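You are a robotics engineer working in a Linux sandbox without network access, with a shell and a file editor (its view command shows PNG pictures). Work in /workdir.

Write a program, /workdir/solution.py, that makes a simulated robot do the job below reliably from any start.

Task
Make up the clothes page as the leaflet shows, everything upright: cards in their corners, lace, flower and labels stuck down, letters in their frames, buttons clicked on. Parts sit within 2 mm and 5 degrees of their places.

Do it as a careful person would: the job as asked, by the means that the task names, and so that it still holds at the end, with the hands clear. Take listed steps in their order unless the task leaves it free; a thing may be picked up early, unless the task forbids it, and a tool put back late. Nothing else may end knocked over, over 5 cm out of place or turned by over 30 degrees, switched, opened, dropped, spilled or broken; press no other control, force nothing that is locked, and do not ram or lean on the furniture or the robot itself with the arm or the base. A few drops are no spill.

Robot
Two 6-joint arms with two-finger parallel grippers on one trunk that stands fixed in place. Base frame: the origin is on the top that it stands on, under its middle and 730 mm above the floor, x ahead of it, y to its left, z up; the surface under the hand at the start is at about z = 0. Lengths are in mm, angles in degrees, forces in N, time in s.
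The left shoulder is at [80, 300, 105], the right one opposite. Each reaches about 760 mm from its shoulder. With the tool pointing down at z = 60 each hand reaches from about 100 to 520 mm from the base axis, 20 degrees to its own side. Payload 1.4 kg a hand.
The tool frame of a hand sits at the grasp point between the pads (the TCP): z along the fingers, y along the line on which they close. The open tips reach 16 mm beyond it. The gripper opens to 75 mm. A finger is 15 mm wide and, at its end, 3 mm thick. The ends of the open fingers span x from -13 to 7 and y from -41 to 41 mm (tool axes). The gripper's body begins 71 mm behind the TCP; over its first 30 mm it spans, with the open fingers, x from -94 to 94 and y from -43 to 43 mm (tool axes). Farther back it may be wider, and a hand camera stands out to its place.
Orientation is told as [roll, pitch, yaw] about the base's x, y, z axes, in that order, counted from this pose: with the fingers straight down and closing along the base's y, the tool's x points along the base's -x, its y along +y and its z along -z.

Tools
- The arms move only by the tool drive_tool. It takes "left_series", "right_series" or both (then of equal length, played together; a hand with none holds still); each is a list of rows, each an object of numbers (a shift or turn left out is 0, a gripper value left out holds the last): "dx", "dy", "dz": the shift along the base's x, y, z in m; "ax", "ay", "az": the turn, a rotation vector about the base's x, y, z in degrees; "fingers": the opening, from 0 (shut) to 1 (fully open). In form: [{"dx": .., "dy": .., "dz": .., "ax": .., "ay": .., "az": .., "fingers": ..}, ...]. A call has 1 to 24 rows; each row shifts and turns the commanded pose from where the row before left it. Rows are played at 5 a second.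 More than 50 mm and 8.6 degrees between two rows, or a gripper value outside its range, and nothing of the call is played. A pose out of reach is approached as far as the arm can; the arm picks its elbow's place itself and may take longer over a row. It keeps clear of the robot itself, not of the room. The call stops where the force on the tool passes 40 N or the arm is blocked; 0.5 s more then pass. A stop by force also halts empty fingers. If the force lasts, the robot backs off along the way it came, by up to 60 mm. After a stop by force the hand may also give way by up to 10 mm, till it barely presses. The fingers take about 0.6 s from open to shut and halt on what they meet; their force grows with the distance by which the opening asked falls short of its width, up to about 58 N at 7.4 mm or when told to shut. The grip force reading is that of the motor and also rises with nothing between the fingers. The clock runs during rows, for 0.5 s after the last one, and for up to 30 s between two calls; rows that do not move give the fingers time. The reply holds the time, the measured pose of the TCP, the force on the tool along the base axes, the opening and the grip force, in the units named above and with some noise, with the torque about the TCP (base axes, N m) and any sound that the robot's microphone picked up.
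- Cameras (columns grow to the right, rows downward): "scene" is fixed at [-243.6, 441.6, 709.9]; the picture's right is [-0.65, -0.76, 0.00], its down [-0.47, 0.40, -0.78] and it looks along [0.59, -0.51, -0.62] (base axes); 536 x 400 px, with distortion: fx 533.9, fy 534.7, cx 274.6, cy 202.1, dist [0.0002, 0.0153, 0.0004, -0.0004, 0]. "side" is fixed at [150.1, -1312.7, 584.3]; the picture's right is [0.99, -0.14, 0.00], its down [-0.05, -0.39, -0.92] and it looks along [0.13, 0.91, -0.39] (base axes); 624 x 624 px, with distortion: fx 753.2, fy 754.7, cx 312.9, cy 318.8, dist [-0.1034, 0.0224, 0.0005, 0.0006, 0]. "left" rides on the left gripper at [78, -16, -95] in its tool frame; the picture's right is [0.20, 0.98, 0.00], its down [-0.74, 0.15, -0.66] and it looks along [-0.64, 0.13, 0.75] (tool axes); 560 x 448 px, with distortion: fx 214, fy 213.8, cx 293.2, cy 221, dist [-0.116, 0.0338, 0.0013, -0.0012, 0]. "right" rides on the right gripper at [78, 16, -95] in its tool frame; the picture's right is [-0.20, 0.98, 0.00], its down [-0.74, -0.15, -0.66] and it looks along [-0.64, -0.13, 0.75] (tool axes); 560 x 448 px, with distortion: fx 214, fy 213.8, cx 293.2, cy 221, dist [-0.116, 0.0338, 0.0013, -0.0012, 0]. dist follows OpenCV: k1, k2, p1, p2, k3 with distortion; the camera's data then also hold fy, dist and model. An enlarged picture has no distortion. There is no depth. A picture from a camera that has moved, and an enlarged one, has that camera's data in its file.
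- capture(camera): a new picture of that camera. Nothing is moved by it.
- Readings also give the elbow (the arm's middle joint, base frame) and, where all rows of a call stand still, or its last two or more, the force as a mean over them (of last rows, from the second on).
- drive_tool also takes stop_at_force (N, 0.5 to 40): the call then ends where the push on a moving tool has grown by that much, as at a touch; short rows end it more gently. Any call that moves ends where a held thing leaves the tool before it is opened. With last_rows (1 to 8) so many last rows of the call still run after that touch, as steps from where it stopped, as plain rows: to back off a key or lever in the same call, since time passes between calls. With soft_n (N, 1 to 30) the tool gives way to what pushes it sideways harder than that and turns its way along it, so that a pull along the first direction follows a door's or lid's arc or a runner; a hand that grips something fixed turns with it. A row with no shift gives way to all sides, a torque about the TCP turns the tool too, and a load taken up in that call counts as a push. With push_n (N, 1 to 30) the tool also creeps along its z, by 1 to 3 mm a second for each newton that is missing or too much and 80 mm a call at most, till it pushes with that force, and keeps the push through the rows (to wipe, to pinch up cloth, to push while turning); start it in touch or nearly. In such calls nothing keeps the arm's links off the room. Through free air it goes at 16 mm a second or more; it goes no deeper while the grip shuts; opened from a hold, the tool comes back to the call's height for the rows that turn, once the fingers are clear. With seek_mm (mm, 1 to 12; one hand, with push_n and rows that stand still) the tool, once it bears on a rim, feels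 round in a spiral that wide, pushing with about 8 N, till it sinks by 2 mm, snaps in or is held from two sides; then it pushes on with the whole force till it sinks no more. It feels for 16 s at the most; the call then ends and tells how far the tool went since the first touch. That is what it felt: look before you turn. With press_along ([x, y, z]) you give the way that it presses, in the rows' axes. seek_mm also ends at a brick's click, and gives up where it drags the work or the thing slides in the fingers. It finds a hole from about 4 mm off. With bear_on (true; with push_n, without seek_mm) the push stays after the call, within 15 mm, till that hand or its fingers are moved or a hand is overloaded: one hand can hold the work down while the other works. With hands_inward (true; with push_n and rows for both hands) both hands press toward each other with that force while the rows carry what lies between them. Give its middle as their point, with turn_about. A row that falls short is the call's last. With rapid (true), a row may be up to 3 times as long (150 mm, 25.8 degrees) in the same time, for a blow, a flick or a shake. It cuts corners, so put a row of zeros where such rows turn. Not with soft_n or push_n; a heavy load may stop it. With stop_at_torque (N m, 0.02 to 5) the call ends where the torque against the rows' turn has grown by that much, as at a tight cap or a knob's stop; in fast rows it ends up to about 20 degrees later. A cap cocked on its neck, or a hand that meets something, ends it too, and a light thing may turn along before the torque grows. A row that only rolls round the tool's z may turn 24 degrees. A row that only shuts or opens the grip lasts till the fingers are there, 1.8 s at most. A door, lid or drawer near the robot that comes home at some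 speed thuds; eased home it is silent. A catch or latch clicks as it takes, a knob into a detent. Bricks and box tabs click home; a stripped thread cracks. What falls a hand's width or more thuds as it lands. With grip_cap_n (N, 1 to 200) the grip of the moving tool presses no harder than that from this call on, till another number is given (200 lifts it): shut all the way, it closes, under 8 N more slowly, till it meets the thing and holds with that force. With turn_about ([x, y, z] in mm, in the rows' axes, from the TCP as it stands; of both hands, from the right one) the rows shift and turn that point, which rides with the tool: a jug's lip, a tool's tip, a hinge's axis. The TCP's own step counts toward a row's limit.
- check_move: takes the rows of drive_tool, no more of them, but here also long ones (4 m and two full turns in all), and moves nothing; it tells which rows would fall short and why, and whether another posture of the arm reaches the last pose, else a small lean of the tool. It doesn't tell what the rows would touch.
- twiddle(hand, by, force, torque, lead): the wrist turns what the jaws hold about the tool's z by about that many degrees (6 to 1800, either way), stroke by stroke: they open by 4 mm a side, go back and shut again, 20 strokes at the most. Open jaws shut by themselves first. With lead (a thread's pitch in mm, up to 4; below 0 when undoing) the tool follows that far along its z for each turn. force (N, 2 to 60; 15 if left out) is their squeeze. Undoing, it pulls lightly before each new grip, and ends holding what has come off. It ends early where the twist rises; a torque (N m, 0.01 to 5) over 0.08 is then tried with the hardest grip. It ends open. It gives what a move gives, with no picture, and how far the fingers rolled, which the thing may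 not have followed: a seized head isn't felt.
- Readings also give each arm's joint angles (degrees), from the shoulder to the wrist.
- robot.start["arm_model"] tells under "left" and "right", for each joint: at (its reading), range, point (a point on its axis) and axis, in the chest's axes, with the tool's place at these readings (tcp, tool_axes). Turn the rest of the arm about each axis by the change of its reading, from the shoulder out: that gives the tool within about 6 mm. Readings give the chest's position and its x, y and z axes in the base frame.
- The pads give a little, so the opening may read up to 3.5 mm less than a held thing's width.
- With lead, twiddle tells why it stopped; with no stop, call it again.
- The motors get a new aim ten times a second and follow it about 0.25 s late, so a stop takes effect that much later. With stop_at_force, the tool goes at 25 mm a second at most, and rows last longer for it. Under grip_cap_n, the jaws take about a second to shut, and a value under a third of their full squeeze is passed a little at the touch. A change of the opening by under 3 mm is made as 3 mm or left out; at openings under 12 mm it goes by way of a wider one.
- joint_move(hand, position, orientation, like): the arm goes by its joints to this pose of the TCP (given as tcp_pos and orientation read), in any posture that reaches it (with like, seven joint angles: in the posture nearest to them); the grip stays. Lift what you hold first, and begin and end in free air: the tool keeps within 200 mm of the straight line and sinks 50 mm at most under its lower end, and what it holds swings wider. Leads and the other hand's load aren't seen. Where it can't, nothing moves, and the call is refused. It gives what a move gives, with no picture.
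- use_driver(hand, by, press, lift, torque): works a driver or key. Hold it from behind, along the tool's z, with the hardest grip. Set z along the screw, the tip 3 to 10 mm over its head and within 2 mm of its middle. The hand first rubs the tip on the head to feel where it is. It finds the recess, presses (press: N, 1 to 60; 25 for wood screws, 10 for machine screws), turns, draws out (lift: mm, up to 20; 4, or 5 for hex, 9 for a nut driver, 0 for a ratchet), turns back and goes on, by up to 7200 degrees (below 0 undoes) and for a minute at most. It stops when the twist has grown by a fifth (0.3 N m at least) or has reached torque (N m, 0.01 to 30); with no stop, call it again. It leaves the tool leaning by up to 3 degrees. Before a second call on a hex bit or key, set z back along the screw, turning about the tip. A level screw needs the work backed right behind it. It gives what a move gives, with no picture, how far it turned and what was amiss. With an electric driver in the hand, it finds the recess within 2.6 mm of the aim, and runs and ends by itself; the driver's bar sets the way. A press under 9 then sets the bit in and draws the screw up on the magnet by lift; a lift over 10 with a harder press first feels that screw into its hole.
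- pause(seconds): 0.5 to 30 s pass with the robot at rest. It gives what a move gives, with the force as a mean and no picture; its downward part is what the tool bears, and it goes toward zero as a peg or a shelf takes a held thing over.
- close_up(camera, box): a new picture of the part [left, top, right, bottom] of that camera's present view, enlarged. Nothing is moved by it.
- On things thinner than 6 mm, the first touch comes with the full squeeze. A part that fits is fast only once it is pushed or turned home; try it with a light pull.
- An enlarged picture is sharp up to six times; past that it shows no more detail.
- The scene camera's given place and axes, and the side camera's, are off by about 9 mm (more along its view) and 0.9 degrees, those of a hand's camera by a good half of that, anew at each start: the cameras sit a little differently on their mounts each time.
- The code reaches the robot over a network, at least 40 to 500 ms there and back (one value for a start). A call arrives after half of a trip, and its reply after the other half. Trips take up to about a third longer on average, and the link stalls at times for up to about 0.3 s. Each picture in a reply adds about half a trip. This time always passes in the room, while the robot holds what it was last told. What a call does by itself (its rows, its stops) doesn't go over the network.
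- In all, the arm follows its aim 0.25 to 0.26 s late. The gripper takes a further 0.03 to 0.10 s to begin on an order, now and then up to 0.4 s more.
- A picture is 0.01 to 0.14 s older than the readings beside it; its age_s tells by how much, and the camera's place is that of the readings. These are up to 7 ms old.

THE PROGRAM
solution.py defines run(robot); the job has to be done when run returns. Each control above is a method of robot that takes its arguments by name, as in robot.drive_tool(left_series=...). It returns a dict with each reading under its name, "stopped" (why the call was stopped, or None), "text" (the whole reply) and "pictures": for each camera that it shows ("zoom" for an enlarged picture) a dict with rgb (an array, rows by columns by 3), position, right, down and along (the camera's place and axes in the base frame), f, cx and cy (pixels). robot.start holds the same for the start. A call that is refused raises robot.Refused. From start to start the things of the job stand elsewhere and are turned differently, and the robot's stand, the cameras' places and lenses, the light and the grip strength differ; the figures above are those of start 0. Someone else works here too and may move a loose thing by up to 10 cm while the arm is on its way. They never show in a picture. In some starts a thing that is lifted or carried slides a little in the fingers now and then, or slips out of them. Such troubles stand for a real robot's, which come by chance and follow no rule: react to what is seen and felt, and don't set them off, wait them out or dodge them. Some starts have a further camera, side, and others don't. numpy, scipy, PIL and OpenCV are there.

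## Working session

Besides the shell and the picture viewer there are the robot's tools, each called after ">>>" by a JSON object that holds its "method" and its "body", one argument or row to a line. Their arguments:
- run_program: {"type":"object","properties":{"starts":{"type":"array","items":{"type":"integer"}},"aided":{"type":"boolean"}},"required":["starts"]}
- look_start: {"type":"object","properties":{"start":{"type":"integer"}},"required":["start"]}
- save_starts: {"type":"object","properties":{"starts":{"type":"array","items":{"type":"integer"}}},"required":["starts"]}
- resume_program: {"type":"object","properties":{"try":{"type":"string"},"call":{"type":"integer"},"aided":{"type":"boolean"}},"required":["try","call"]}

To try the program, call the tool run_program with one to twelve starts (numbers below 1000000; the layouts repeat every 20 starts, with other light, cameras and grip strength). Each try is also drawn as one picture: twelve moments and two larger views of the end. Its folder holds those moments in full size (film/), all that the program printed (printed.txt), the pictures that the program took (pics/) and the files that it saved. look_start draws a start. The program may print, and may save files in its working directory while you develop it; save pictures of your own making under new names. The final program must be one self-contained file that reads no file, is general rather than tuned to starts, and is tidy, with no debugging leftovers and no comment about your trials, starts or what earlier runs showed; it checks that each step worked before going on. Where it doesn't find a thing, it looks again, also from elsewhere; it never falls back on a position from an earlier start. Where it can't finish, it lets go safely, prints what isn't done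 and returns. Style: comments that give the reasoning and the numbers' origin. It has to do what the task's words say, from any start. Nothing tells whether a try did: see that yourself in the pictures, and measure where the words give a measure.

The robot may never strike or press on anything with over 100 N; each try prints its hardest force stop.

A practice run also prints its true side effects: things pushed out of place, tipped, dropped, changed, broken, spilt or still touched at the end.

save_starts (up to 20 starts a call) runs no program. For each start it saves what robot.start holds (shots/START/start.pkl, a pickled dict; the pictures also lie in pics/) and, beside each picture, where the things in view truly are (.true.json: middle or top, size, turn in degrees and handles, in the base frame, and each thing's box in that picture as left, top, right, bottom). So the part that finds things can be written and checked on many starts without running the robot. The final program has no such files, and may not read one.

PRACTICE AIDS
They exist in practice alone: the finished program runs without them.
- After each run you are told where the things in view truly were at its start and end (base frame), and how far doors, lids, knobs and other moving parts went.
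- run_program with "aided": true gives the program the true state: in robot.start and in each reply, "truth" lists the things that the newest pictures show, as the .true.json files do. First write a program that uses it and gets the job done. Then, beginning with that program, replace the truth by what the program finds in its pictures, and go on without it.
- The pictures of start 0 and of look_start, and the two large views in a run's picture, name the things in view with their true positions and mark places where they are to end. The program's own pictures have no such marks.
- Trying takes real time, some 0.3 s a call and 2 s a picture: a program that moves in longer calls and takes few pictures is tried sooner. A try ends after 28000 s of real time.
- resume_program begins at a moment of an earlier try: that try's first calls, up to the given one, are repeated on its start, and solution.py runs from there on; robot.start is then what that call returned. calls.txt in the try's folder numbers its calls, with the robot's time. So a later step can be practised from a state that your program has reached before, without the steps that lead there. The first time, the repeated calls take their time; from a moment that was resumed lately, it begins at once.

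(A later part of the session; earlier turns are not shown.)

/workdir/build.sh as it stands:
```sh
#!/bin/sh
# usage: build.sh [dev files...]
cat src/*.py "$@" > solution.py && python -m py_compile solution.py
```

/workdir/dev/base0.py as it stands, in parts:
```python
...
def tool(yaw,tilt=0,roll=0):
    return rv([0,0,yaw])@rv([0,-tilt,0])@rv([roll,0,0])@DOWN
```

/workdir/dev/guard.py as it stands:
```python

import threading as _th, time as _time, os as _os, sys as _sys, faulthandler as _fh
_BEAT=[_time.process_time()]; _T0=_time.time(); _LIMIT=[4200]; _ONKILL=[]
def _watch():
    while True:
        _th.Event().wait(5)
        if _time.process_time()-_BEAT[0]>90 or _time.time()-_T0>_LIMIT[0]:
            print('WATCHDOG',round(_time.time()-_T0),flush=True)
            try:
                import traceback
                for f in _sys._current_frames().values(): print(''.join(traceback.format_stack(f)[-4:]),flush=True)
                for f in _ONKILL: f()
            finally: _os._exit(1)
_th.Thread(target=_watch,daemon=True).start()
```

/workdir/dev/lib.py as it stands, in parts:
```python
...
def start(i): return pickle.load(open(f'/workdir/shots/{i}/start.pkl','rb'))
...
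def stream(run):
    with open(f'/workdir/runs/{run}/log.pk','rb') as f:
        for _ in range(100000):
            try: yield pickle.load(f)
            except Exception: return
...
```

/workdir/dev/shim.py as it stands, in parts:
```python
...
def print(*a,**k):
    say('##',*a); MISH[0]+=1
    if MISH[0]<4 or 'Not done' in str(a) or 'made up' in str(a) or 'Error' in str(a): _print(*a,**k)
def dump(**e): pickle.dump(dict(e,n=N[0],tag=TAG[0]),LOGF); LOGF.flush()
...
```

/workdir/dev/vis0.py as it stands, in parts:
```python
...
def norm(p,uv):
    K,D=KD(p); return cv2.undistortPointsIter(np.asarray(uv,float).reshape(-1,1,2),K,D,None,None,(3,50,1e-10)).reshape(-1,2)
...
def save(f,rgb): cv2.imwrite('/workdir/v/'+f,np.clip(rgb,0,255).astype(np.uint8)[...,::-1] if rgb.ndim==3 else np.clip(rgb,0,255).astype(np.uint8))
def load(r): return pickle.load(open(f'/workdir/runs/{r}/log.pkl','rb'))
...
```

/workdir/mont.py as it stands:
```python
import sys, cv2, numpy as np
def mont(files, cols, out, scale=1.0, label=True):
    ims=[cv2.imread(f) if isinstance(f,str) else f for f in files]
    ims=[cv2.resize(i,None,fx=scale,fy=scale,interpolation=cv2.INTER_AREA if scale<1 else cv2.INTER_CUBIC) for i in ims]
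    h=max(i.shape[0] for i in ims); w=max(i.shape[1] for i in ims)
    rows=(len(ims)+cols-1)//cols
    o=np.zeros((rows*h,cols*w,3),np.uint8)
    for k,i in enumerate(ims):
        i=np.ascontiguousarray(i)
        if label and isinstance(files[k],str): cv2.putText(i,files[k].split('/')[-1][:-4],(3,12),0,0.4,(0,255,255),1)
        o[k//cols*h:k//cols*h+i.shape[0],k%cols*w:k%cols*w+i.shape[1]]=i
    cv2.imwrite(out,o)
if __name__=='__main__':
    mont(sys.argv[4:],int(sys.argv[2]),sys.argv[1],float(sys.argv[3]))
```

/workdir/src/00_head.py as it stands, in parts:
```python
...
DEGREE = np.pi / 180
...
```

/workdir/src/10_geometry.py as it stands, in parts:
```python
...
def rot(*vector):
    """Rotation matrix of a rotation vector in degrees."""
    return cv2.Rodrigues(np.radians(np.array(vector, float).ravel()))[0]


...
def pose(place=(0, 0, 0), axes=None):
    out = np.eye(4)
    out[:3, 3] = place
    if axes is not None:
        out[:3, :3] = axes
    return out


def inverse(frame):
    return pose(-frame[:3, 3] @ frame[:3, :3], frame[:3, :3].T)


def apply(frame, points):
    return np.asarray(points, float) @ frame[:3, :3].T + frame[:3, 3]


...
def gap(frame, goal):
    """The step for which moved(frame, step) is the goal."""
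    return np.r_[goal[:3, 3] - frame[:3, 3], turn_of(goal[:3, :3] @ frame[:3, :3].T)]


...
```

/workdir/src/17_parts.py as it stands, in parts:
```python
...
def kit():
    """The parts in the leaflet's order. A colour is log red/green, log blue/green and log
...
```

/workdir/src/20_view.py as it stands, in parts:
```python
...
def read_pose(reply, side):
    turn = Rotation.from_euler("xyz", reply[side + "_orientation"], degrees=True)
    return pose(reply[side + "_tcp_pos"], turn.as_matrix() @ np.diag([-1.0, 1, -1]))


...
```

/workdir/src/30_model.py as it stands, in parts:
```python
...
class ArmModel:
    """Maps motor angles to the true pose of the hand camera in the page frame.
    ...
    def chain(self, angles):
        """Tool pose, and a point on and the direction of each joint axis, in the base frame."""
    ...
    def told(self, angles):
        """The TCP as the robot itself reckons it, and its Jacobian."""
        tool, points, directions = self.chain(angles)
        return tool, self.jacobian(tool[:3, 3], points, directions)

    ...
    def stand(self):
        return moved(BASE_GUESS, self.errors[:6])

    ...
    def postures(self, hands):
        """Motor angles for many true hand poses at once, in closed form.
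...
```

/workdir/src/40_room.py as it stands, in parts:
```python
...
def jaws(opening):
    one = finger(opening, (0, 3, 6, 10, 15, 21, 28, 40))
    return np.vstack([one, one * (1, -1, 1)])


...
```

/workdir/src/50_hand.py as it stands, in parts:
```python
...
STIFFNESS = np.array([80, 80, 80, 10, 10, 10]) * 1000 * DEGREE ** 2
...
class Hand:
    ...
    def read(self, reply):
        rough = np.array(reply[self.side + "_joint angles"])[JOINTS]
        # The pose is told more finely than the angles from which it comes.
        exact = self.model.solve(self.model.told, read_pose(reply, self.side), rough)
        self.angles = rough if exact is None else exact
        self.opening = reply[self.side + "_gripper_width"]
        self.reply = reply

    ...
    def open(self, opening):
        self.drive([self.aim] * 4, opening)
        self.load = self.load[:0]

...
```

```bash
cd /workdir; for s in 24 22 20; do echo == $s; ./lg 013_start$s 0 2000 | grep -E "##|MOVE|FAILED|missing|OVER" | sed 's/ slack.*final//; s/idx //; s/ t [0-9.]*$//' | cut -c1-90; done
```

```text
== 24
 128 missing []
 132 MOVE outfit card left tilt 5 5 1 3 8 0
 162 MOVE floral card left tilt 20 20 1 3 11 0
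 195 MOVE style card left tilt 0 0 1 3 7 0
 227 MOVE brands card left tilt 10 10 1 3 9 0
 238 ## brands card: the left hand does not get to its place
 241 MOVE brands card left tilt 10 10 1 3 9 0
 281 FAILED lace [-338.7 -105 -2 0 0 0]
 284 FAILED lace [-338.8 -105 -2 0 0 0]
 288 FAILED grey label [239 37.7 -2 0 0 -0.1]
 291 FAILED red label [324 54.8 -2 0 0 0]
 294 FAILED black label [154.1 71.8 -2 0 0 0]
 297 FAILED grey label [238.9 37.7 -2 0 0 0.1]
 300 FAILED red label [324 54.8 -2 0 0 0]
 303 FAILED black label [154.1 71.8 -2 0 0 0]
 306 MOVE letter C right tilt 10 10 0 0 2 1
 352 MOVE letter L right tilt 5 5 0 1 1 1
 381 MOVE letter O right tilt 0 0 0 2 0 0 slack 6.0 6.0 [142 -37.2 2]
 400 MOVE letter O right tilt 5 5 0 1 1 1
 437 MOVE letter T left tilt -15 -10 1 0 69 1 slack 6.0 6.0 [-64.7 -166.8 -15.2]
 457 MOVE letter T right tilt 0 0 0 1 0 1
 482 MOVE letter H right tilt 0 0 0 1 0 1
 514 MOVE letter E right tilt 0 0 0 1 0 1
 543 MOVE letter S right tilt 5 5 0 0 1 0 slack 6.0 6.0 [142 -49.3 2]
 561 MOVE letter S right tilt 0 0 0 1 0 1
 611 ## letter S: it does not go in
 614 MOVE letter S right tilt 0 0 0 1 0 1
 642 MOVE button 1 right tilt 0 0 0 3 0 0
 669 MOVE button 2 right tilt 0 0 0 0 0 0
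 672 ## button 2: the right arm fell short of its goal
 673 ## button 2: the right arm fell short of its goal
 674 ## button 2: the right arm fell short of its goal
 675 ## button 2: the right arm fell short of its goal
 676 ## button 2: the right arm fell short of its goal
 677 ## button 2: the right arm fell short of its goal
 678 ## button 2: the right arm fell short of its goal
 679 ## button 2: the right arm fell short of its goal
 679 FAILED button 2 [57.3 -173.8 -22 0 0 -6]
 680 ## button 3: the right arm fell short of its goal
 681 ## button 3: the right arm fell short of its goal
 682 ## button 3: the right arm fell short of its goal
 683 ## button 3: the right arm fell short of its goal
 684 ## button 3: the right arm fell short of its goal
 685 ## button 3: the right arm fell short of its goal
 686 ## button 3: the right arm fell short of its goal
 687 ## button 3: the right arm fell short of its goal
 687 FAILED button 3 [217.2 -119 -22 0 0 2.4]
 688 ## button 4: the right arm fell short of its goal
 689 ## button 4: the right arm fell short of its goal
 690 ## button 4: the right arm fell short of its goal
 691 ## button 4: the right arm fell short of its goal
 692 ## button 4: the right arm fell short of its goal
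 693 ## button 4: the right arm fell short of its goal
 694 ## button 4: the right arm fell short of its goal
 695 ## button 4: the right arm fell short of its goal
 695 FAILED button 4 [274.3 -87.9 -22 -179.8 7.3 0]
 696 ## button 2: the right arm fell short of its goal
 697 ## button 2: the right arm fell short of its goal
 698 ## button 2: the right arm fell short of its goal
 699 ## button 2: the right arm fell short of its goal
 700 ## button 2: the right arm fell short of its goal
 701 ## button 2: the right arm fell short of its goal
 702 ## button 2: the right arm fell short of its goal
 703 ## button 2: the right arm fell short of its goal
 703 FAILED button 2 [57.3 -173.8 -22 0 0 -6]
 704 ## button 3: the right arm fell short of its goal
 705 ## button 3: the right arm fell short of its goal
 706 ## button 3: the right arm fell short of its goal
 707 ## button 3: the right arm fell short of its goal
 708 ## button 3: the right arm fell short of its goal
 709 ## button 3: the right arm fell short of its goal
 710 ## button 3: the right arm fell short of its goal
 711 ## button 3: the right arm fell short of its goal
 711 FAILED button 3 [217.2 -119 -22 0 0 2.4]
 712 ## button 4: the right arm fell short of its goal
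 713 ## button 4: the right arm fell short of its goal
 714 ## button 4: the right arm fell short of its goal
 715 ## button 4: the right arm fell short of its goal
 716 ## button 4: the right arm fell short of its goal
 717 ## button 4: the right arm fell short of its goal
 718 ## button 4: the right arm fell short of its goal
 719 ## button 4: the right arm fell short of its goal
 719 FAILED button 4 [274.3 -87.9 -22 -179.8 7.3 0]
 720 ## Gave up: the right arm fell short of its goal
 720 ## Not done: lace, flower, grey label, red label, black label, button 2, button 3, bu
== 22
 118 missing ['flower']
 122 MOVE outfit card left tilt 5 5 1 3 8 0
 138 ## outfit card: it sits so in the fingers that they would touch down first
 141 MOVE outfit card left tilt 5 5 1 3 8 0
 166 MOVE floral card left tilt 15 15 1 3 10 0
 198 MOVE style card left tilt 0 0 1 3 7 0
 215 ## style card: it sits so in the fingers that they would touch down first
 218 MOVE style card left tilt 0 0 1 3 7 0
 246 MOVE brands card left tilt 5 5 1 3 8 0
 282 FAILED lace [-338.6 -105 -2 -0.1 0 0]
 285 FAILED lace [-338.8 -105 -2 0 0 0]
 289 FAILED grey label [238.9 37.7 -2 0 0 0]
 292 FAILED red label [324 54.8 -2 0 0 0]
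 298 MOVE letter T right tilt 0 0 0 0 0 0 slack 6.0 6.0 [177.8 -44.8 2]
 303 ## black label: it is not where it was seen
 306 FAILED black label [154 71.6 -2 0 0 0]
 309 FAILED grey label [239 37.7 -2 0 0 0.1]
 312 FAILED red label [324 54.8 -2 0 0 0]
 315 FAILED black label [154.1 71.6 -2 0 0 0]
 319 MOVE letter C right tilt 10 10 0 0 56 0 slack 6.0 6.0 [177.8 -44.7 5]
 334 MOVE letter C right tilt -20 40 0 0 14 1 slack 6.0 6.0 [177.8 -44.8 5.7]
 349 MOVE letter C right tilt 20 20 0 1 4 1
 469 FAILED letter L None
 473 MOVE letter O right tilt 10 10 0 0 2 1
 500 MOVE letter T right tilt 5 5 0 1 1 1
 527 MOVE letter H right tilt 0 0 0 0 0 0 slack 6.0 6.0 [177.9 -45.4 2]
 543 MOVE letter H right tilt 5 5 0 1 1 1
 570 MOVE letter E right tilt 10 10 0 1 2 1
 604 MOVE letter S right tilt 0 0 0 1 0 1
 677 MOVE letter L right tilt -15 40 0 2 15 1 slack 6.0 6.0 [177.9 -45.4 6.1]
 692 MOVE letter L right tilt 0 0 0 0 0 0 slack 6.0 6.0 [177.9 -45.4 2]
 709 MOVE letter L right tilt 15 15 0 1 3 1
 739 MOVE button 1 right tilt 0 0 0 3 0 0
 767 MOVE button 2 right tilt 0 0 0 1 0 0
 794 MOVE button 3 right tilt 0 0 0 0 0 0
 829 MOVE button 4 right tilt 0 0 0 0 0 0
 832 ## button 4: the right arm fell short of its goal
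 833 ## button 4: the right arm was stopped: stopped in row 10 (right hand): the arm was b
 834 ## button 4: the right arm fell short of its goal
 835 ## button 4: the right arm fell short of its goal
 836 ## button 4: the right arm fell short of its goal
 837 ## button 4: the right arm fell short of its goal
 838 ## button 4: the right arm fell short of its goal
 839 ## button 4: the right arm fell short of its goal
 839 FAILED button 4 [269.6 -89.9 -22 0 0 2.3]
 840 ## button 4: the right arm fell short of its goal
 841 ## button 4: the right arm fell short of its goal
 842 ## button 4: the right arm fell short of its goal
 843 ## button 4: the right arm fell short of its goal
 844 ## button 4: the right arm fell short of its goal
 845 ## button 4: the right arm fell short of its goal
 846 ## button 4: the right arm fell short of its goal
 847 ## button 4: the right arm fell short of its goal
 847 FAILED button 4 [269.6 -89.9 -22 0 0 2.3]
 851 ## Gave up: the right arm fell short of its goal
 851 ## Not done: lace, flower, grey label, red label, black label, button 4
== 20
 114 missing []
 118 MOVE outfit card left tilt 5 5 1 3 8 0
 134 ## outfit card: it sits so in the fingers that they would touch down first
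 137 MOVE outfit card left tilt 5 5 1 3 8 0
 165 MOVE floral card left tilt 15 15 1 3 10 0
 194 MOVE style card left tilt 0 0 1 3 7 0
 219 MOVE brands card left tilt 10 10 1 3 9 0
 252 FAILED lace [-338.6 -105 -2 0 0 0]
 255 FAILED lace [-338.8 -105 -2 0 0 0]
 259 MOVE grey label right tilt 0 0 0 1 7 0
 276 ## grey label: it sits so in the fingers that they would touch down first
 279 MOVE grey label right tilt 0 0 0 0 7 0
 294 ## grey label: it sits so in the fingers that they would touch down first
 297 MOVE grey label right tilt 0 0 0 1 7 0
 330 MOVE red label right tilt 0 0 0 0 7 1
 360 MOVE black label right tilt 0 0 0 0 7 1
 396 MOVE letter C right tilt 10 10 0 1 2 1
 430 MOVE letter L right tilt 0 0 0 0 0 0 slack 6.0 6.0 [134.3 -78 2]
 446 MOVE letter L right tilt 5 5 0 1 1 1
 474 MOVE letter O right tilt 0 0 0 2 0 0 slack 6.0 6.0 [134.4 -78.1 2]
 491 MOVE letter O right tilt 5 5 0 1 1 1
 528 MOVE letter T right tilt 15 15 0 1 3 1
 558 MOVE letter H right tilt 35 -35 0 1 43 7 slack 6.0 6.0 [134.6 -78.4 6.5]
 577 MOVE letter H right tilt -35 30 0 2 11 1 slack 3.5 6.0 [134.5 -78.4 5.2]
 594 MOVE letter H right tilt 0 0 0 1 0 1
 628 MOVE letter E right tilt 0 0 0 1 0 1
 655 MOVE letter S right tilt 30 -30 0 2 60 1 slack 6.0 6.0 [134.5 -78.6 5.7]
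 667 ## letter S: the right arm was stopped: stopped in row 13 (right hand): the held thin
 672 MOVE letter S right tilt 35 -35 0 0 43 1 slack 6.0 6.0 [134.5 -78.6 6.5]
 688 MOVE letter S right tilt 35 -30 0 0 61 1 slack 6.0 6.0 [134.4 -78.6 5.2]
 704 MOVE letter S right tilt 0 0 0 1 0 1
 734 MOVE button 1 right tilt 0 0 0 0 0 0
 744 ## button 1: the right arm was stopped: stopped in row 9 (right hand): the held thing
 749 MOVE button 1 right tilt 0 0 0 3 0 0
 783 MOVE button 2 right tilt 0 0 0 3 0 0
 818 MOVE button 3 right tilt 0 0 0 1 0 0
 851 MOVE button 4 right tilt 0 0 0 3 0 0
 886 OVER ['lace', 'flower', 'letter C']
 890 FAILED lace [-338.8 -105 -2 0 0 0]
 893 FAILED lace [-338.9 -105 -2 0 0 0.1]
 897 ## Not done: lace, flower
```

```bash
cd /workdir && awk '$1>=655 && $1<=673' runs/013_start24/log.txt | cut -c1-420; cat > /tmp/q.py <<'E'
exec(open('/workdir/dev/lib.py').read())
run,a,b=sys.argv[1],int(sys.argv[2]),int(sys.argv[3])
np.set_printoptions(precision=1)
for e in stream(run):
    if e['n']>b: break
    if e['kind']=='aim' and e['n']>=a: print(e['n'],e['side'][0],e['q'],e['q']-e['aim'])
E
cp /tmp/q.py dev/q.py; python dev/q.py 013_start24 663 674; grep -h -B2 -m1 "fell short" runs/013_start{22,25,36}/log.txt | cut -c1-420
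```

```text
 655    watch [-0.3  0.5  8.2  0.6 -0.1 -0.1] dots 26
 656    lower 12.2 F [-0.7, -0.34, 3.9] at [85.2 45.4  2. ]
 657    press 3 F [-0.23, 0.03, 6.2] at [85.5 45.4  1.2]
 658    press -2 F [-0.34, -0.53, 3.08] at [85.1 45.7  2.5]
 659    watch [-0.6 -0.1  0.9 -0.6  0.3  0.1] dots 23
 660    text ['heard: snap'] None
 660    press 10 F [-0.56, -0.65, 11.33] at [86.3 44.7  0. ]
 661    press 0 F [-1.25, -0.49, 3.4] at [85.5 45.4  1.4]
 666     track button 1 [ 0.1  0.2 -0.   0.  -0.  -7.8] 0.94 d10 b0
 666   id button 1 [85.8 45.4  3.5] 8 -> [85.9 45.5  5.   0.  -0.  -7.7] True d10 b0
 666 PLACED button 1 [-0.1 -0.5 -0.   0.  -0.  -7.7] t 1169.7
 669   id button 2 [ 142.7 -168.1  -17. ] 8 -> [ 143.3 -167.8  -17.     0.    -0.    -6. ] True d0 b0
 669  MOVE button 2 right tilt 0 0 idx 0 0 0 0 slack 6.0 6.0 final
 672 ## button 2: the right arm fell short of its goal
 673 ## button 2: the right arm fell short of its goal
663 r [ 18.6  15.1  98.2  67.   91.6 107.9] [-0.   0.3  0.7 -0.1  0.   0. ]
664 r [18.4 30.3 76.7 70.4 89.4 17.8] [-0.3 -0.6 -0.1  0.5  0.2 -0.1]
667 r [ 53.2 -15.7 133.6  59.7  88.8 -36.8] [-1.1 -0.1 -0.6  1.1 -0.1 -0.3]
670 r [ 48.1 -24.4 134.3  59.9  88.9 -19.2] [ 18.7  -2.1  -3.8  -2.1  -0.2 -53.8]
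671 r [ 47.7 -24.5 134.2  60.   88.8 -19. ] [ 18.3  -2.2  -3.9  -2.   -0.2 -53.6]
672 r [ 53.3 -31.8 126.9  72.6  83.  -84.9] [  5.7  -6.8   0.9   4.1  -5.8 -65.7]
673 r [  54.9  -29.7  131.7   73.3   81.5 -117.4] [-10.2  -7.2  -6.8  12.3  -7.3 -56.6]
674 r [  55.   -29.7  131.7   73.3   81.6 -117.3] [-10.1  -7.2  -6.9  12.4  -7.2 -56.5]
 829   id button 4 [ 356.  -164.2  -17. ] 8 -> [ 355.6 -163.9  -17.     0.    -0.     2.3] True d0 b0
 829  MOVE button 4 right tilt 0 0 idx 0 0 0 0 slack 6.0 6.0 final
 832 ## button 4: the right arm fell short of its goal
--
1080   id button 3 [ 326.3 -152.1  -17. ] 8 -> [ 327.  -152.4  -17.    -0.     0.    -3.2] True d0 b0
1080  MOVE button 3 right tilt -10 -10 idx 0 1 70 5 slack 3.5 6.0 final
1083 ## button 3: the right arm fell short of its goal
--
 844   id letter C [ -64.5 -179.3    0. ] 8 -> None False d0 b0
 845   id letter C [ -62.  -179.3  -13. ] 50 -> None False d0 b0
 855 ## letter C: the left arm fell short of its goal
```

```bash
cd /workdir && ls runs/013_start24; sed -n '668,674p' runs/013_start24/calls.txt | cut -c1-400; python - <<'E'
exec(open('/workdir/dev/lib.py').read())
for e in stream('013_start24'):
    if e['kind']=='move' and e['n']==670: print({k:v for k,v in e['reply'].items() if not k.startswith(('left','truth','chest'))})
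S=pickle.load(open('runs/013_start24/start.pkl','rb')); print(S['arm_model']['right']['range'])
E
python dev/q.py 013_start22 827 833;  python dev/q.py 013_start25 1078 1084; python dev/q.py 013_start36 840 856; grep -h "text" runs/013_*/log.txt | grep -v "snap'\] None" | sed 's/^ *[0-9]* *//' | cut -c1-260 | sort | uniq -c | sort -rn | head -20
```

```text
calls.txt
film
film.png
log.pk
log.txt
pics
printed.txt
solution.py
start.pkl
668 1175.0 s capture
669 1175.5 s close_up
670 1178.6 s drive_tool
671 1180.2 s drive_tool
672 1183.7 s drive_tool
673 1186.2 s drive_tool
674 1188.0 s drive_tool
{'stopped': None, 't': 1178.6, 'right_tcp_pos': [177.8, -185.8, 74.7], 'right_orientation': [-2.4, -10.1, 67.6], 'right_force': [0.1, 0.5, 0.0], 'right_moment': [0.0, -0.02, -0.01], 'right_gripper_width': 27.9, 'right_gripper_force': 0.0, 'right_joint angles': [48.0, -24.5, 0.0, 134.3, 59.9, 88.9, -19.2], 'right_elbow': [0.1, -365.9, 345.0], 'right hand out of reach, approached as far as the arm can': "row 6 (row 6: the arm would meet the robot's body; short by 2.0 mm and 3.0 degrees)", "right joints allow a turn about the tool's z of": [0.0, -110.0]}
[[-148.0, 173.0], [-88.0, 118.0], [0.0, 0.0], [2.0, 175.0], [-88.0, 88.0], [2.0, 178.0], [-118.0, 118.0]]
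827 r [-63.6 -21.2 139.1  61.9  88.8  44.1] [-0.3  0.5 -0.5  0.4 -0.1 -0.7]
830 r [-45.8 -29.9 138.9  62.3  88.5   9.3] [-21.5  -8.5   1.   -0.7   0.2  42.8]
831 r [-45.8 -29.9 138.9  62.3  88.3   9.2] [-21.5  -8.5   1.   -0.8   0.   42.7]
832 r [-61.2 -40.4 132.6  74.1  92.5  56. ] [-15.7 -10.2   2.1   3.3   4.1  46.6]
1078 r [-15.9 -11.7 129.8  59.   88.3 -12.5] [ 0.4  0.5 -0.2 -0.   0.7  0.6]
1081 r [  5.7 -31.4 144.2  68.7  97.1 -86.4] [-5.1  4.  -3.4 -2.8 -2.7 17. ]
1082 r [  5.7 -31.4 144.2  68.8  97.1 -86.4] [-5.   3.9 -3.4 -2.8 -2.7 16.9]
1083 r [  0.  -29.4 134.1  74.9  95.2 -71. ] [-5.7  3.1 -2.  -2.6 -1.9 15.4]
840 l [ 68.9   6.4 104.6  61.5  83.5 -35.2] [ 0.8 -2.8 -4.1  5.9 -0.2 -2.2]
846 l [-44.7 -17.3 105.   79.   90.6  -3.6] [-0.4  0.1 -6.3  5.4 -0.2 -4.6]
847 r [ 33.9 -22.8 125.9  77.7  89.8  96.5] [ 0.1 -0.3  0.6 -0.7 -0.   0.1]
849 r [ 19.6   4.8 103.4  73.5  90.   82.3] [ 0.8 -1.   1.8 -0.5  0.   1. ]
851 r [-44.6 -17.5 111.4  72.4  91.2   3.2] [-0.3 -0.2  0.5 -0.2  0.3  0.1]
852 l [ -1.7 -22.3 117.2  86.   89.1 -64.2] [-0.9 -2.  -6.3  6.6 -0.8 -3.9]
855 l [14.9 20.5 74.  87.8 90.5 57.8] [ -5.7 -19.3  15.2   3.8   1.  -53.3]
      1 text ['stopped in row 9 (right hand): the held thing left the tool; the commanded pose is now the measured one'] stopped in row 9 (right hand): the held thing left the tool; the commanded pose is now the measured one
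      1 text ['stopped in row 5 (right hand): the held thing left the tool; the commanded pose is now the measured one'] stopped in row 5 (right hand): the held thing left the tool; the commanded pose is now the measured one
      1 text ['stopped in row 13 (right hand): the held thing left the tool; the commanded pose is now the measured one'] stopped in row 13 (right hand): the held thing left the tool; the commanded pose is now the measured one
      1 text ["stopped in row 2 (right hand): the arm was blocked (arm near the robot's body); the commanded pose is now the measured one"] stopped in row 2 (right hand): the arm was blocked (arm near the robot's body); the commanded pose is now the measured one
      1 text ["stopped in row 10 (right hand): the arm was blocked (arm near the robot's body); the commanded pose is now the measured one"] stopped in row 10 (right hand): the arm was blocked (arm near the robot's body); the commanded pose is now the measured one
```

```bash
cd /workdir && cat > /tmp/m.py <<'E'
exec(open('/workdir/dev/lib.py').read())
np.set_printoptions(precision=1)
for s in (20,22,24,25,26,36):
    c=0; last=None; msg=None
    for e in stream(f'013_start{s}'):
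        if e['kind']=='move':
            msg=[(k,v) for k,v in e['reply'].items() if ' ' in k and not any(w in k for w in ('joint angles','chest','mean force','joints allow','mean moment','stops so far'))]
        if e['kind']=='aim' and msg:
            c+=1
            if c<5: print(s,e['n'],e['side'][0],e['q'],e['q']-e['aim'],[(k[-30:] if 'out of reach' not in k else '',str(v)[:120]) for k,v in msg])
E
python /tmp/m.py
```

```text
22 830 r [-45.8 -29.9 138.9  62.3  88.5   9.3] [-21.5  -8.5   1.   -0.7   0.2  42.8] [('', "row 11 (row 11: the arm would meet the robot's body; short by 2.0 mm and 7.0 degrees)")]
22 834 r [-66.9 -39.5 141.7  73.4  92.4  85.9] [ 3.5 -3.5 -4.9  4.7  3.5  8.3] [('', "row 4 (row 4: the arm would meet the robot's body; short by 9.0 mm and 3.0 degrees)")]
22 853 r [ 21.9  14.2  82.3  83.8  91.2 117.2] [ -7.9 -12.3  12.5   0.3   4.   39.4] [('', 'row 3 (row 3: joint 6 at its end (1 is at the shoulder); short by 6.0 mm and 8.0 degrees)')]
24 670 r [ 48.1 -24.4 134.3  59.9  88.9 -19.2] [ 18.7  -2.1  -3.8  -2.1  -0.2 -53.8] [('', "row 6 (row 6: the arm would meet the robot's body; short by 2.0 mm and 3.0 degrees)")]
24 673 r [  54.9  -29.7  131.7   73.3   81.5 -117.4] [-10.2  -7.2  -6.8  12.3  -7.3 -56.6] [('', 'row 7 (row 7: joint 6 at its end (1 is at the shoulder); short by 5.0 mm and 5.0 degrees)')]
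24 680 r [  54.4  -29.7  132.    73.4   81.5 -117.5] [ 55.5   3.  -12.    7.2  -7.7 -25.6] [('', 'row 2 (row 2: joint 6 at its end (1 is at the shoulder); short by 16.0 mm and 2.0 degrees)')]
24 696 r [  71.2   -2.5  113.1   64.6   80.5 -117.5] [  6.1  20.  -25.4   3.6  -8.3 -56.7] [('', 'row 17 (row 17: joint 6 at its end (1 is at the shoulder); short by 7.0 mm and 4.0 degrees)')]
25 1081 r [  5.7 -31.4 144.2  68.7  97.1 -86.4] [-5.1  4.  -3.4 -2.8 -2.7 17. ] [('', "row 16 (row 16: the arm would meet the robot's body; short by 2.0 mm and 7.0 degrees)")]
25 1086 r [-15.7 -34.3 137.1  74.6  95.  -25.5] [  26.1    2.3  -11.    -0.5    4.5 -131.6] [('', "row 1 (row 1: the arm would meet the robot's body; short by 3.0 mm and 4.0 degrees)")]
25 1124 r [-31.8 -28.9 140.9  73.6  90.3  96. ] [ 10.    7.6  -7.2  -1.5  -0.2 -10.1] [('', "row 20 (row 20: the arm would meet the robot's body; short by 10.0 mm and 6.0 degrees)")]
26 922 r [39.6 65.  18.  71.1 88.9 -6.3] [ 0.2  3.9 -5.8  1.4  0.3  0.4] [('', "row 6 (row 6: the arm can't take that pose from this posture; short by 10.0 mm and 0.0 degrees)")]
36 400 l [ 66.7 -23.2 152.7  11.9  89.6   1.2] [-0.4 -0.1 -2.2  2.4 -0.6 -0.3] [('', "row 1 (row 1: the arm would meet the robot's body; short by 4.0 mm and 1.0 degrees)")]
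36 401 l [ 67.1 -23.8 152.8  12.4  90.3   1.6] [-0.3 -0.8 -2.   2.8 -0.2 -0.3] [('', "row 1 (row 1: the arm would meet the robot's body; short by 7.0 mm and 1.0 degrees)")]
36 402 l [ 67.2 -23.8 152.8  12.4  90.4   1.8] [-0.3 -1.2 -2.   2.8 -0.1 -0.3] [('', "row 1 (row 1: the arm would meet the robot's body; short by 8.0 mm and 2.0 degrees)")]
36 403 l [ 67.2 -23.8 152.8  12.4  90.4   1.8] [-0.3 -1.6 -2.   2.8 -0.  -0.4] [('', "row 1 (row 1: the arm would meet the robot's body; short by 8.0 mm and 1.0 degrees)")]
```

```bash
cd /workdir && cat > /tmp/m2.py <<'E'
exec(open('/workdir/dev/lib.py').read())
np.set_printoptions(precision=0)
R=[]
box=np.array([*itertools.product(np.linspace(-94,6,11),np.linspace(-43,43,9),(-71,))])
for s in (20,22,24,25,26,36):
    S=pickle.load(open(f'runs/013_start{s}/start.pkl','rb')); Mo={k:ArmModel(S,k) for k in('left','right')}
    for e in stream(f'013_start{s}'):
        if e['kind']=='move':
            m=Mo[e['side']]; bad=any('out of reach' in k and 'body' in v for k,v in e['reply'].items()); T,P,D=m.chain(e['q']); r=lambda p:norm((p-P[0])[...,:2],axis=-1)
            B=apply(T,box); k=r(B).argmin()
            R.append([bad,s,e['n'],*e['q'],r(T[:3,3]),T[2,3],r(B[k]),B[k,2],r(P[3]),P[3,2],r(P[5]),P[5,2]])
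R=np.array(R); np.save('/tmp/R.npy',R); print(Mo['right'].points,Mo['right'].tool[:3,3])
print('bad s n q*6 rT zT rB zB r5 z5 r7 z7')
print(R[R[:,0]==1][:8]); G=R[R[:,0]==0]; G=G[np.argsort(G[:,11])]; seen=[]
for g in G:
    if all(abs(g[4:9]-x[4:9]).max()>4 for x in seen): seen.append(g); print(g)
    if len(seen)>13: break
E
python /tmp/m2.py
```

```text
[[  60. -300.   64.]
 [  80. -300.  105.]
 [ 193. -299.  343.]
 [ 445. -297.  364.]
 [ 483. -297.  289.]
 [ 443. -297.  255.]] [ 397. -296.  124.]
bad s n q*6 rT zT rB zB r5 z5 r7 z7
[[   1.   22.  830.  -46.  -30.  139.   62.   88.    9.  133.   67.  113.  135.  140.  311.  156.  203.]
 [   1.   22.  834.  -67.  -40.  142.   73.   92.   86.  125.   74.   74.  143.  104.  316.  112.  207.]
 [   1.   24.  670.   48.  -24.  134.   60.   89.  -19.  164.   75.  134.  142.  162.  319.  181.  211.]
 [   1.   25. 1081.    6.  -31.  144.   69.   97.  -86.  138.   57.   85.  123.  132.  291.  129.  182.]
 [   1.   25. 1084.  -16.  -34.  137.   75.   95.  -25.  100.   88.   68.  154.  123.  327.  129.  218.]
 [   1.   25. 1085.  -16.  -34.  137.   75.   95.  -25.  100.   88.   68.  154.  123.  327.  128.  218.]
 [   1.   25. 1086.  -16.  -34.  137.   75.   95.  -25.  100.   88.   68.  154.  124.  327.  129.  218.]
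 [   1.   25. 1124.  -32.  -29.  141.   74.   90.   96.  130.   60.   82.  136.  142.  300.  131.  191.]]
[  0.  22. 833. -62. -43. 137.  79.  97.  98. 125.  98.  65. 166.  87. 339. 101. 231.]
[   0.   25. 1090.  -16.  -34.  137.   75.   95.  -25.  100.   87.   68.  154.  123.  327.  128.  218.]
[  0.  24. 695.  30. -40. 137.  73.  89. -53. 122.  96.  69. 160. 100. 338. 120. 231.]
[  0.  22. 846. -67. -39. 142.  73.  92.  86. 125.  73.  73. 142. 104. 315. 112. 206.]
[  0.  22. 832. -61. -40. 133.  74.  92.  56. 133. 116.  76. 176.  96. 356. 122. 250.]
[   0.   25. 1131.  -32.  -29.  141.   74.   90.   96.  129.   60.   81.  136.  142.  300.  131.  191.]
[   0.   25. 1082.    6.  -31.  144.   69.   97.  -86.  138.   57.   84.  123.  131.  291.  129.  182.]
[   0.   25. 1083.    0.  -29.  134.   75.   95.  -71.  142.   95.   96.  164.  143.  331.  143.  222.]
[  0.  24. 719.  16. -32. 134.  68.  90. -49. 149.  97.  97. 160. 131. 339. 150. 231.]
[  0.  24. 649.  -7. -31. 139.  71.  89.  88. 148.  75.  97. 144. 136. 315. 139. 205.]
[  0.  24. 647.  -6. -29. 146.  62.  89.  89. 149.  38.  98. 108. 137. 278. 140. 169.]
[   0.   24.  687.   54.  -30.  132.   73.   82. -118.  180.   98.  100.  171.  141.  340.  149.  232.]
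[  0.  24. 644.  -6. -30. 142.  66.  89.  85. 151.  59. 101. 127. 137. 298. 142. 189.]
[  0.  24. 643.  -7. -30. 137.  70.  89.  84. 153.  79. 103. 148. 138. 319. 143. 210.]
```

```bash
cd /workdir; cat > dev/probe.py <<'E'

import pickle
def run(robot):
    m=ArmModel(robot.start,'right'); T0=read_pose(robot.start,'right'); out=[]
    def row(a,b):
        s=gap(a,b); return dict(zip(("dx","dy","dz","ax","ay","az"),np.r_[s[:3]/1000,s[3:]].tolist()))
    for z in (20,55,100,150):
        for tilt in (-40,-20,0,20,35):
            for roll in (-110,-90,-60,-30,0,30,60,90,110):
                A=rot(0,tilt,0)@rot(0,0,roll)@np.diag([-1.,1,-1]); r0=330
                P=[T0,pose((60+r0-60*(tilt>0),-300,z),A)]+[pose((60+r,-300,z),A) for r in range(280-40*(tilt>0),60-40*(tilt>0),-10)]
                r=robot.check_move(right_series=[row(a,b) for a,b in zip(P,P[1:])])
                out.append((z,tilt,roll,P,r['text']))
    pickle.dump((out,{k:v for k,v in dict(robot.start).items()}),open('probe.pkl','wb'))
E
./build.sh dev/guard.py dev/probe.py
```

```text
(no output)
```

>>> {"method": "run_program", "body": {
  "starts": [20],
  "aided": true
}}

```text
start 20: the program ran to its end; ended at 31 s after 180 calls; force stops 0; side effects: none; picture: runs/014_start20/film.png
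truly, at the start (base frame, mm): outfit card middle [453.0, 135.0, 28.0], turned -90.0 degrees; floral card middle [353.0, 260.0, 28.0], turned -90.0 degrees; style card middle [353.0, 135.0, 28.0], turned -90.0 degrees; brands card middle [453.0, 260.0, 28.0], turned -90.0 degrees; lace trim middle [258.0, 240.0, 27.0], turned -90.0 degrees; peach flower middle [258.0, 125.0, 33.0], turned -90.0 degrees; clothing label middle [338.0, -330.0, 28.0], turned -90.0 degrees; clothing label middle [338.0, -415.0, 28.0], turned -90.0 degrees; clothing label middle [338.0, -245.0, 28.0], turned -90.0 degrees; letter tile middle [461.0, -291.0, 24.0], turned 74.0 degrees; letter tile middle [425.0, -382.0, 24.0], turned -59.0 degrees; letter tile middle [327.0, -458.0, 24.0], turned 11.0 degrees; letter tile middle [490.0, -32.0, 24.0], turned -87.0 degrees; letter tile middle [482.0, -505.0, 6.0], turned -175.0 degrees; letter tile middle [466.0, -212.0, 24.0], turned -100.0 degrees; letter tile middle [557.0, -300.0, 9.0], turned 71.0 degrees
truly, at the end (base frame, mm): outfit card middle [453.0, 135.0, 28.0], turned -90.0 degrees; floral card middle [353.0, 260.0, 28.0], turned -90.0 degrees; style card middle [353.0, 135.0, 28.0], turned -90.0 degrees; brands card middle [453.0, 260.0, 28.0], turned -90.0 degrees; lace trim middle [258.0, 240.0, 27.0], turned -90.0 degrees; peach flower middle [258.0, 125.0, 33.0], turned -90.0 degrees; clothing label middle [338.0, -330.0, 28.0], turned -90.0 degrees; clothing label middle [338.0, -415.0, 28.0], turned -90.0 degrees; clothing label middle [338.0, -245.0, 28.0], turned -90.0 degrees; letter tile middle [461.0, -291.0, 24.0], turned 74.0 degrees; letter tile middle [425.0, -382.0, 24.0], turned -59.0 degrees; letter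 tile middle [327.0, -458.0, 24.0], turned 11.0 degrees; letter tile middle [490.0, -32.0, 24.0], turned -87.0 degrees; letter tile middle [482.0, -505.0, 6.0], turned -175.0 degrees; letter tile middle [466.0, -212.0, 24.0], turned -100.0 degrees; letter tile middle [557.0, -300.0, 9.0], turned 71.0 degrees
```

```bash
cd /workdir && python - <<'E'
import pickle,glob
o,S=pickle.load(open(sorted(glob.glob('runs/*/probe.pkl'))[-1],'rb'))
for k in (4,22,40): print(o[k][:3],o[k][4][:500])
E
```

```text
(20, -40, 0) right hand would fall short: row 12, 13, 14, 15, 16, 17, 18, 19, 20, 21, 22, 23 (row 12: the arm would meet the robot's body; short by 12.0 mm and 0.0 degrees; no clear posture reaches the last pose from here)
(20, 0, 0) right hand would fall short: row 14, 15, 16, 17, 18, 19, 20, 21, 22, 23 (row 14: the arm would meet the robot's body; short by 4.0 mm and 0.0 degrees; no clear posture reaches the last pose from here)
(20, 35, 0) right hand would fall short: row 1, 17, 18, 19, 20, 21, 22, 23 (row 1: joint 4 at its end (1 is at the shoulder); short by 8.0 mm and 3.0 degrees; no clear posture reaches the last pose from here)
```

```bash
cd /workdir && cat > /tmp/p2.py <<'E'
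exec(open('/workdir/dev/lib.py').read())
import re
np.set_printoptions(precision=0)
o,S=pickle.load(open('runs/014_start20/probe.pkl','rb')); m=ArmModel(S,'right'); R=[]
for z,tilt,roll,P,t in o:
    g=re.search(r'fall short: row ([\d, ]+)',t); bad=set(map(int,g.group(1).replace(',',' ').split())) if g else set()
    ok=[k for k in range(1,len(P)) if k not in bad]; k=max(ok) if ok else 1
    q=m.postures(m.stand()@P[k]@pose((0,0,16)))[0]
    R.append([z,tilt,roll,P[k][0,3]-60 if ok else np.nan,*q,'body' in t])
R=np.array(R); np.save('/tmp/P.npy',R); A=R.reshape(20,9,-1)
for a in A: print(a[0,:2],a[:,3],''.join('.b'[int(x)] for x in a[:,-1]),a[4,5:8],a[1,5:8])
E
python /tmp/p2.py | tr -s ' ' | sed 's/\. / /g; s/\.\]/]/g'
```

```text
[ 20 -40] [200 180 160 180 190 190 170 180 200] bbbbbbbbb [-49 163 25] [-60 170 34]
[ 20 -20] [150 140 130 150 200 190 130 130 160] bbbbbbbbb [-21 146 35] [-49 160 51]
[20 0] [140 130 120 110 170 160 120 130 140] bbbbbbbbb [ -7 136 51] [-28 150 58]
[20 20] [120 110 100 60 130 120 100 110 120] bbbbbbbbb [ 5 132 63] [-10 142 67]
[20 35] [100 90 80 60 100 90 80 90 100] bbbb.bbbb [ 15 131 69] [ 2 138 74]
[ 55 -40] [170 160 150 180 220 210 160 150 170] bbbbbbbbb [-40 153 27] [-66 162 51]
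[ 55 -20] [160 150 140 110 200 190 140 150 160] bbbbbbbbb [-24 139 45] [-47 152 57]
[55 0] [140 130 120 90 150 150 120 130 140] bbbbbbbbb [-15 134 61] [-30 143 67]
[55 20] [120 110 100 70 110 100 100 110 120] bbbbbbbbb [ -4 131 72] [-14 136 77]
[55 35] [110 100 90 70 90 70 100 100 110] ........ [ 7 130 77] [ -0 132 83]
[100 -40] [170 160 150 120 220 210 150 160 170] bbbbbbbbb [-41 143 38] [-63 152 58]
[100 -20] [150 140 130 100 160 160 130 140 150] bbbbbbbbb [-35 134 61] [-48 142 69]
[100 0] [120 120 110 90 110 90 110 120 120] bbbbbbbbb [-27 131 76] [-33 134 79]
[100 20] [150 120 110 90 90 90 110 110 150] ........ [-12 127 84] [-14 126 88]
[100 35] [nan nan nan nan nan nan nan nan nan] ........ [ 41 70 104] [ 32 79 104]
[150 -40] [130 120 110 100 150 140 120 120 130] ...bbbbb [-56 134 62] [-57 137 86]
[150 -20] [110 100 100 80 70 80 90 100 110] ..bb.bb. [-53 127 86] [-51 130 87]
[150 0] [160 140 120 110 100 110 120 140 160] ........ [-28 120 88] [-27 119 88]
[150 20] [nan nan nan nan nan nan nan nan nan] ........ [ 28 71 101] [ 18 81 101]
[150 35] [nan nan nan nan nan nan nan nan nan] ........ [ 41 59 115] [ 32 68 115]
```

```bash
cd /workdir && cat > /tmp/p3.py <<'E'
exec(open('/workdir/dev/lib.py').read())
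np.set_printoptions(precision=0)
from scipy.optimize import minimize
R=np.load('/tmp/P.npy'); R=R[(R[:,-1]==1)&np.isfinite(R[:,3])]
H=np.array([pose((r,0,z),rot(0,t,0)@rot(0,0,ro)@np.diag([-1.,1,-1]))@pose((0,0,16)) for z,t,ro,r in R[:,:4]])
def f(x,both=False):
    h,c=x[:2]; S=x[2:].reshape(-1,4).copy(); S[1:,1]=0
    if both: S=np.vstack([S,S*(1,-1,1,1)])
    P=S[:,:3]@H[:,:3,:3].transpose(0,2,1)+H[:,None,:3,3]; P[...,0]-=c; P[...,2]=np.maximum(P[...,2]-h,0)
    return (norm(P,axis=2)-S[:,3]).min(1)
x0=np.array([105,20, 90,20,-110,70, 0,0,-80,115, -44,0,-150,110.])
x=minimize(lambda x:(f(x)**4).mean()**.5+((x-x0)**2).sum()/300,x0).x; print(x,f(x).std(),f(x).min(),f(x).max())
for k in np.argsort(-abs(f(x)))[:8]: print(R[k,:4],round(f(x)[k]))
E
python /tmp/p3.py
```

```text
[ 120.   19.   80.   18. -112.   67.  -36.    0.  -73.  111.  -45.    0. -160.   82.] 6.9032948192465655 -19.914891265482524 12.669045543827835
[ 20.  20. -30.  60.] -20
[ 20. -40.   0. 190.] -16
[ 20. -20.  90. 130.] -13
[100. -40.   0. 220.] 13
[ 55. -40.   0. 220.] 13
[100.   0.   0. 110.] 12
[ 20. -40.  30. 190.] -12
[150. -20. -60. 100.] 12
```

```bash
cd /workdir; ./lg 013_start22 122 138; ./lg 013_start22 198 215; ./lg 013_start20 259 330; cat > /tmp/f.py <<'E'
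exec(open('/workdir/dev/lib.py').read())
for s in (20,24):
    S=pickle.load(open(f'runs/013_start{s}/start.pkl','rb')); Mo={k:ArmModel(S,k) for k in('left','right')}; A=[];B=[]
    for e in stream(f'013_start{s}'):
        if e['n']>660: break
        if e['kind']=='move': r=e['reply']
        if e['kind']=='aim' and e['side']=='right':
            k=e['side']; J=Mo[k].told(e['q'])[1]; W=np.r_[r.get(k+'_mean force',r[k+'_force']),np.array(r[k+'_moment'])*1000*DEGREE]
            A.append(W@J/STIFFNESS); B.append(e['q']-e['aim'])
    A=np.array(A);B=np.array(B); print(B.std(0),(B-A).mean(0),(B-A).std(0))
E
python /tmp/f.py
```

```text
 122 id outfit card [-204.8 115.5 5.5] 8 -> [-204.8 115.7 5.5 0 -0.2 0] True d0 b17
 122 MOVE outfit card left tilt 5 5 idx 1 3 8 0 slack 6.0 6.0 final
 128 shut 56.4 11.8
 132 watch [1.4 -2.5 32.3 -0.9 0.8 -0.4] dots 164
 136 lower 8.3 F [-1.3, -0.23, 2.09] at [-205.7 117 2.3]
 138 ## outfit card: it sits so in the fingers that they would touch down first
 198 id style card [-204.8 15.8 5.5] 8 -> [-204.8 15.8 5.5 -0.3 0 -0.1] True d0 b0
 198 MOVE style card left tilt 0 0 idx 1 3 7 0 slack 6.0 6.0 final
 205 shut 56.6 11.2
 209 watch [0.7 -1.3 35.9 0 -0.1 -0.4] dots 66
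 213 lower 9.0 F [-0.84, 0.16, 2.43] at [-206.4 15.5 0.9]
 215 ## style card: it sits so in the fingers that they would touch down first
 259 id grey label [259.8 0.8 6] 8 -> [259.8 0.3 6 0 0 0] True d0 b0
 259 MOVE grey label right tilt 0 0 idx 0 1 7 0 slack 6.0 6.0 final
 266 shut 12.3 21.2
 270 watch [3.8 -1.1 37.9 0.1 -0.7 -0.1] dots 95
 274 lower 8.3 F [-0.82, 0.21, 1.55] at [259.6 0.7 1.5]
 276 ## grey label: it sits so in the fingers that they would touch down first
 279 id grey label [259.3 0.7 4.4] 8 -> [257.9 0.3 6 0 -0.1 0.3] True d0 b0
 279 MOVE grey label right tilt 0 0 idx 0 0 7 0 slack 6.0 6.0 final
 284 shut 39.4 22.6
 288 watch [0.1 -2.4 38.5 0.1 0.3 0.1] dots 68
 292 lower 9.7 F [-1.06, 0.83, 2.45] at [257.9 -2.4 1.3]
 294 ## grey label: it sits so in the fingers that they would touch down first
 297 id grey label [257.8 -0.2 4.6] 8 -> [256.3 -0.4 6 0 0 0.4] True d0 b0
 297 MOVE grey label right tilt 0 0 idx 0 1 7 0 slack 6.0 6.0 final
 303 shut 12.3 21.1
 307 watch [1.2 -2.4 36 0 -0.5 0.4] dots 98
 309 watch [-0.5 -0.3 10.6 0.2 0.1 0.2] dots 23
 311 watch [0 0.4 3 0.4 0.6 0.1] dots 25
 313 watch [-0.8 0.6 4.5 0.5 0.3 -0.1] dots 22
 314 lower 8.5 F [-0.78, -0.24, 3.55] at [21.7 -37.2 4.8]
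 315 press 9 F [-0.58, -0.06, 11.84] at [21.1 -37.5 3]
 316 press -2 F [-1.17, -0.87, 1.34] at [22.3 -36.9 5]
 321 lower 8.1 F [-0.29, -0.23, 4.15] at [21.4 -37.9 9.8]
 322 press 9 F [-0.72, -0.27, 10.62] at [20.9 -38.2 8.1]
 323 press -2 F [-0.8, -0.16, 2.39] at [21.9 -37.6 10.1]
 327 id grey label [21.3 -36.7 7.5] 8 -> [20.8 -37 8 0 0.1 0] True d10 b0
 327 PLACED grey label [-0.2 0 0 0 0.1 0] t 527.7
 330 id red label [345 0.9 6] 8 -> [345 0.8 6 0 0 0] True d0 b0
 330 MOVE red label right tilt 0 0 idx 0 0 7 1 slack 6.0 6.0 final
[0.24 0.83 0.65 0.43 0.39 0.33] [ 0.16 -0.43  0.11 -0.02  0.31  0.24] [0.23 0.65 0.54 1.34 0.46 0.36]
[0.24 0.82 0.67 0.51 0.35 0.38] [-0.06 -0.59  0.28 -0.33  0.25  0.04] [0.24 0.66 0.56 1.57 0.41 0.4 ]
```

```bash
cd /workdir && cat > /tmp/h.py <<'E'
exec(open('/workdir/dev/lib.py').read())
K={p.name:p for p in kit()}
for s in (20,22,25,26):
    line=[]; last=None
    for e in stream(f'013_start{s}'):
        if e['kind']=='pic':
            if last: line.append(last); last=None
            pic=e
        if e['kind']=='track' and K[e['part']].is_flat:
            p=K[e['part']]; H=pic['view']['camera']@pic['tips']; held=inverse(H)@e['out']
            if norm(held[:3,3])<12 and min(abs(pic['w']-p.size[:2]))<3:
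                z=apply(inverse(held),jaws(pic['w']))[:,2].min()+p.size[2]/2; last=(e['n'],e['part'],z)
    out=''; prev=(-9,'')
    for n,name,z in line:
        if n-prev[0]>5 or name!=prev[1]: out+=f' | {n} {name[:4]}:'
        out+=f' {z:.1f}'; prev=(n,name)
    print(s,out)
E
python /tmp/h.py; for s in 25 26; do ./lg 013_start$s 0 620 | grep "##" | cut -c1-60; done
```

```text
20  | 125 outf: -0.9 -0.8 | 144 outf: 0.9 1.0 1.1 1.1 1.1 1.0 | 171 flor: -0.2 0.0 -0.1 -0.0 -0.0 -0.0 -0.1 | 200 styl: -0.6 -0.5 -0.4 -0.4 -0.5 | 226 bran: 0.9 1.4 1.1 1.1 1.1 1.1 1.1 1.0 | 267 grey: -0.6 -0.5 | 285 grey: -0.8 -0.5 | 304 grey: 0.3 0.5 0.4 0.4 0.4 | 336 red : -0.1 0.1 0.1 0.0 | 366 blac: -0.2 0.0 0.0 -0.0 -0.1 -0.0 -0.0
22  | 129 outf: -1.4 -1.4 | 147 outf: -0.6 -0.5 -0.5 -0.5 -0.5 | 174 flor: 1.0 1.3 1.3 1.3 1.3 1.4 1.3 | 206 styl: -1.6 -1.3 | 225 styl: -0.6 -0.3 -0.3 -0.3 -0.4 -0.3 | 256 bran: 0.8 1.1 1.0 1.0 1.0 1.0 1.0 1.0
25  | 127 outf: -2.2 -2.0 | 147 outf: -1.0 -0.8 | 168 outf: 0.2 0.3 0.3 0.2 0.2 | 194 flor: -0.0 0.2 0.2 0.5 0.2 0.1 | 222 styl: -0.3 -0.1 -0.1 -0.1 -0.0 | 247 bran: -0.2 -0.1 -0.1 -0.1 -0.1 -0.1 -0.1 | 277 lace: -0.1 -0.0 -0.1 -0.1 -0.1 -0.1 -0.1 -0.1 -0.1 -0.1 -0.1 -0.1
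26  | 116 outf: -3.1 -3.2 | 134 outf: -1.9 -1.7 | 152 outf: 0.5 0.6 0.5 0.5 0.6 0.5 0.5 0.6 0.6 0.5 0.4 | 191 flor: -0.2 -0.0 -0.1 -0.2 -0.1 -0.2 | 221 styl: 0.4 0.6 0.7 0.7 0.7 0.7 0.7 0.7 | 253 bran: 0.7 0.8 0.8 0.8 0.8 0.8 0.8 0.8 0.8 | 295 grey: 0.4 0.5 0.4 0.4 0.4 0.4 0.4 0.4 | 333 red : 1.4 1.6 1.6 1.6 1.6 | 366 blac: 0.3 0.4 0.3 0.3 0.3 0.3 0.3 0.3 0.4 0.3 0.3 0.3 | 405 blac: 0.6 0.7 0.6 0.6 0.6 0.6
 136 ## outfit card: it sits so in the fingers that they wou
 156 ## outfit card: it sits so in the fingers that they wou
 306 ## lace: it can't be lined up with its place
 320 ## lace: the left hand does not get to its place
 334 ## lace: the left hand does not get to its place
 348 ## lace: the left hand does not get to its place
 362 ## lace: the left hand does not get to its place
 376 ## lace: the left hand does not get to its place
 390 ## lace: the left hand does not get to its place
 404 ## lace: the left hand does not get to its place
 418 ## lace: the left hand does not get to its place
 426 ## lace: it is not where it was seen
 434 ## lace: it is not where it was seen
 520 ## letter L: it sits so in the fingers that they would 
 538 ## letter L: it sits so in the fingers that they would 
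 558 ## letter L: it sits so in the fingers that they would 
 590 ## letter L: the left hand does not get to its place
 604 ## letter L: the left hand does not get to its place
 618 ## letter L: the left hand does not get to its place
 125 ## outfit card: it sits so in the fingers that they wou
 143 ## outfit card: it sits so in the fingers that they wou
 395 ## black label: it can't be lined up with its place
 470 ## letter C: it can't be lined up with its place
 510 ## letter C: it can't be lined up with its place
 550 ## letter C: it can't be lined up with its place
 592 ## letter C: it can't be lined up with its place
```

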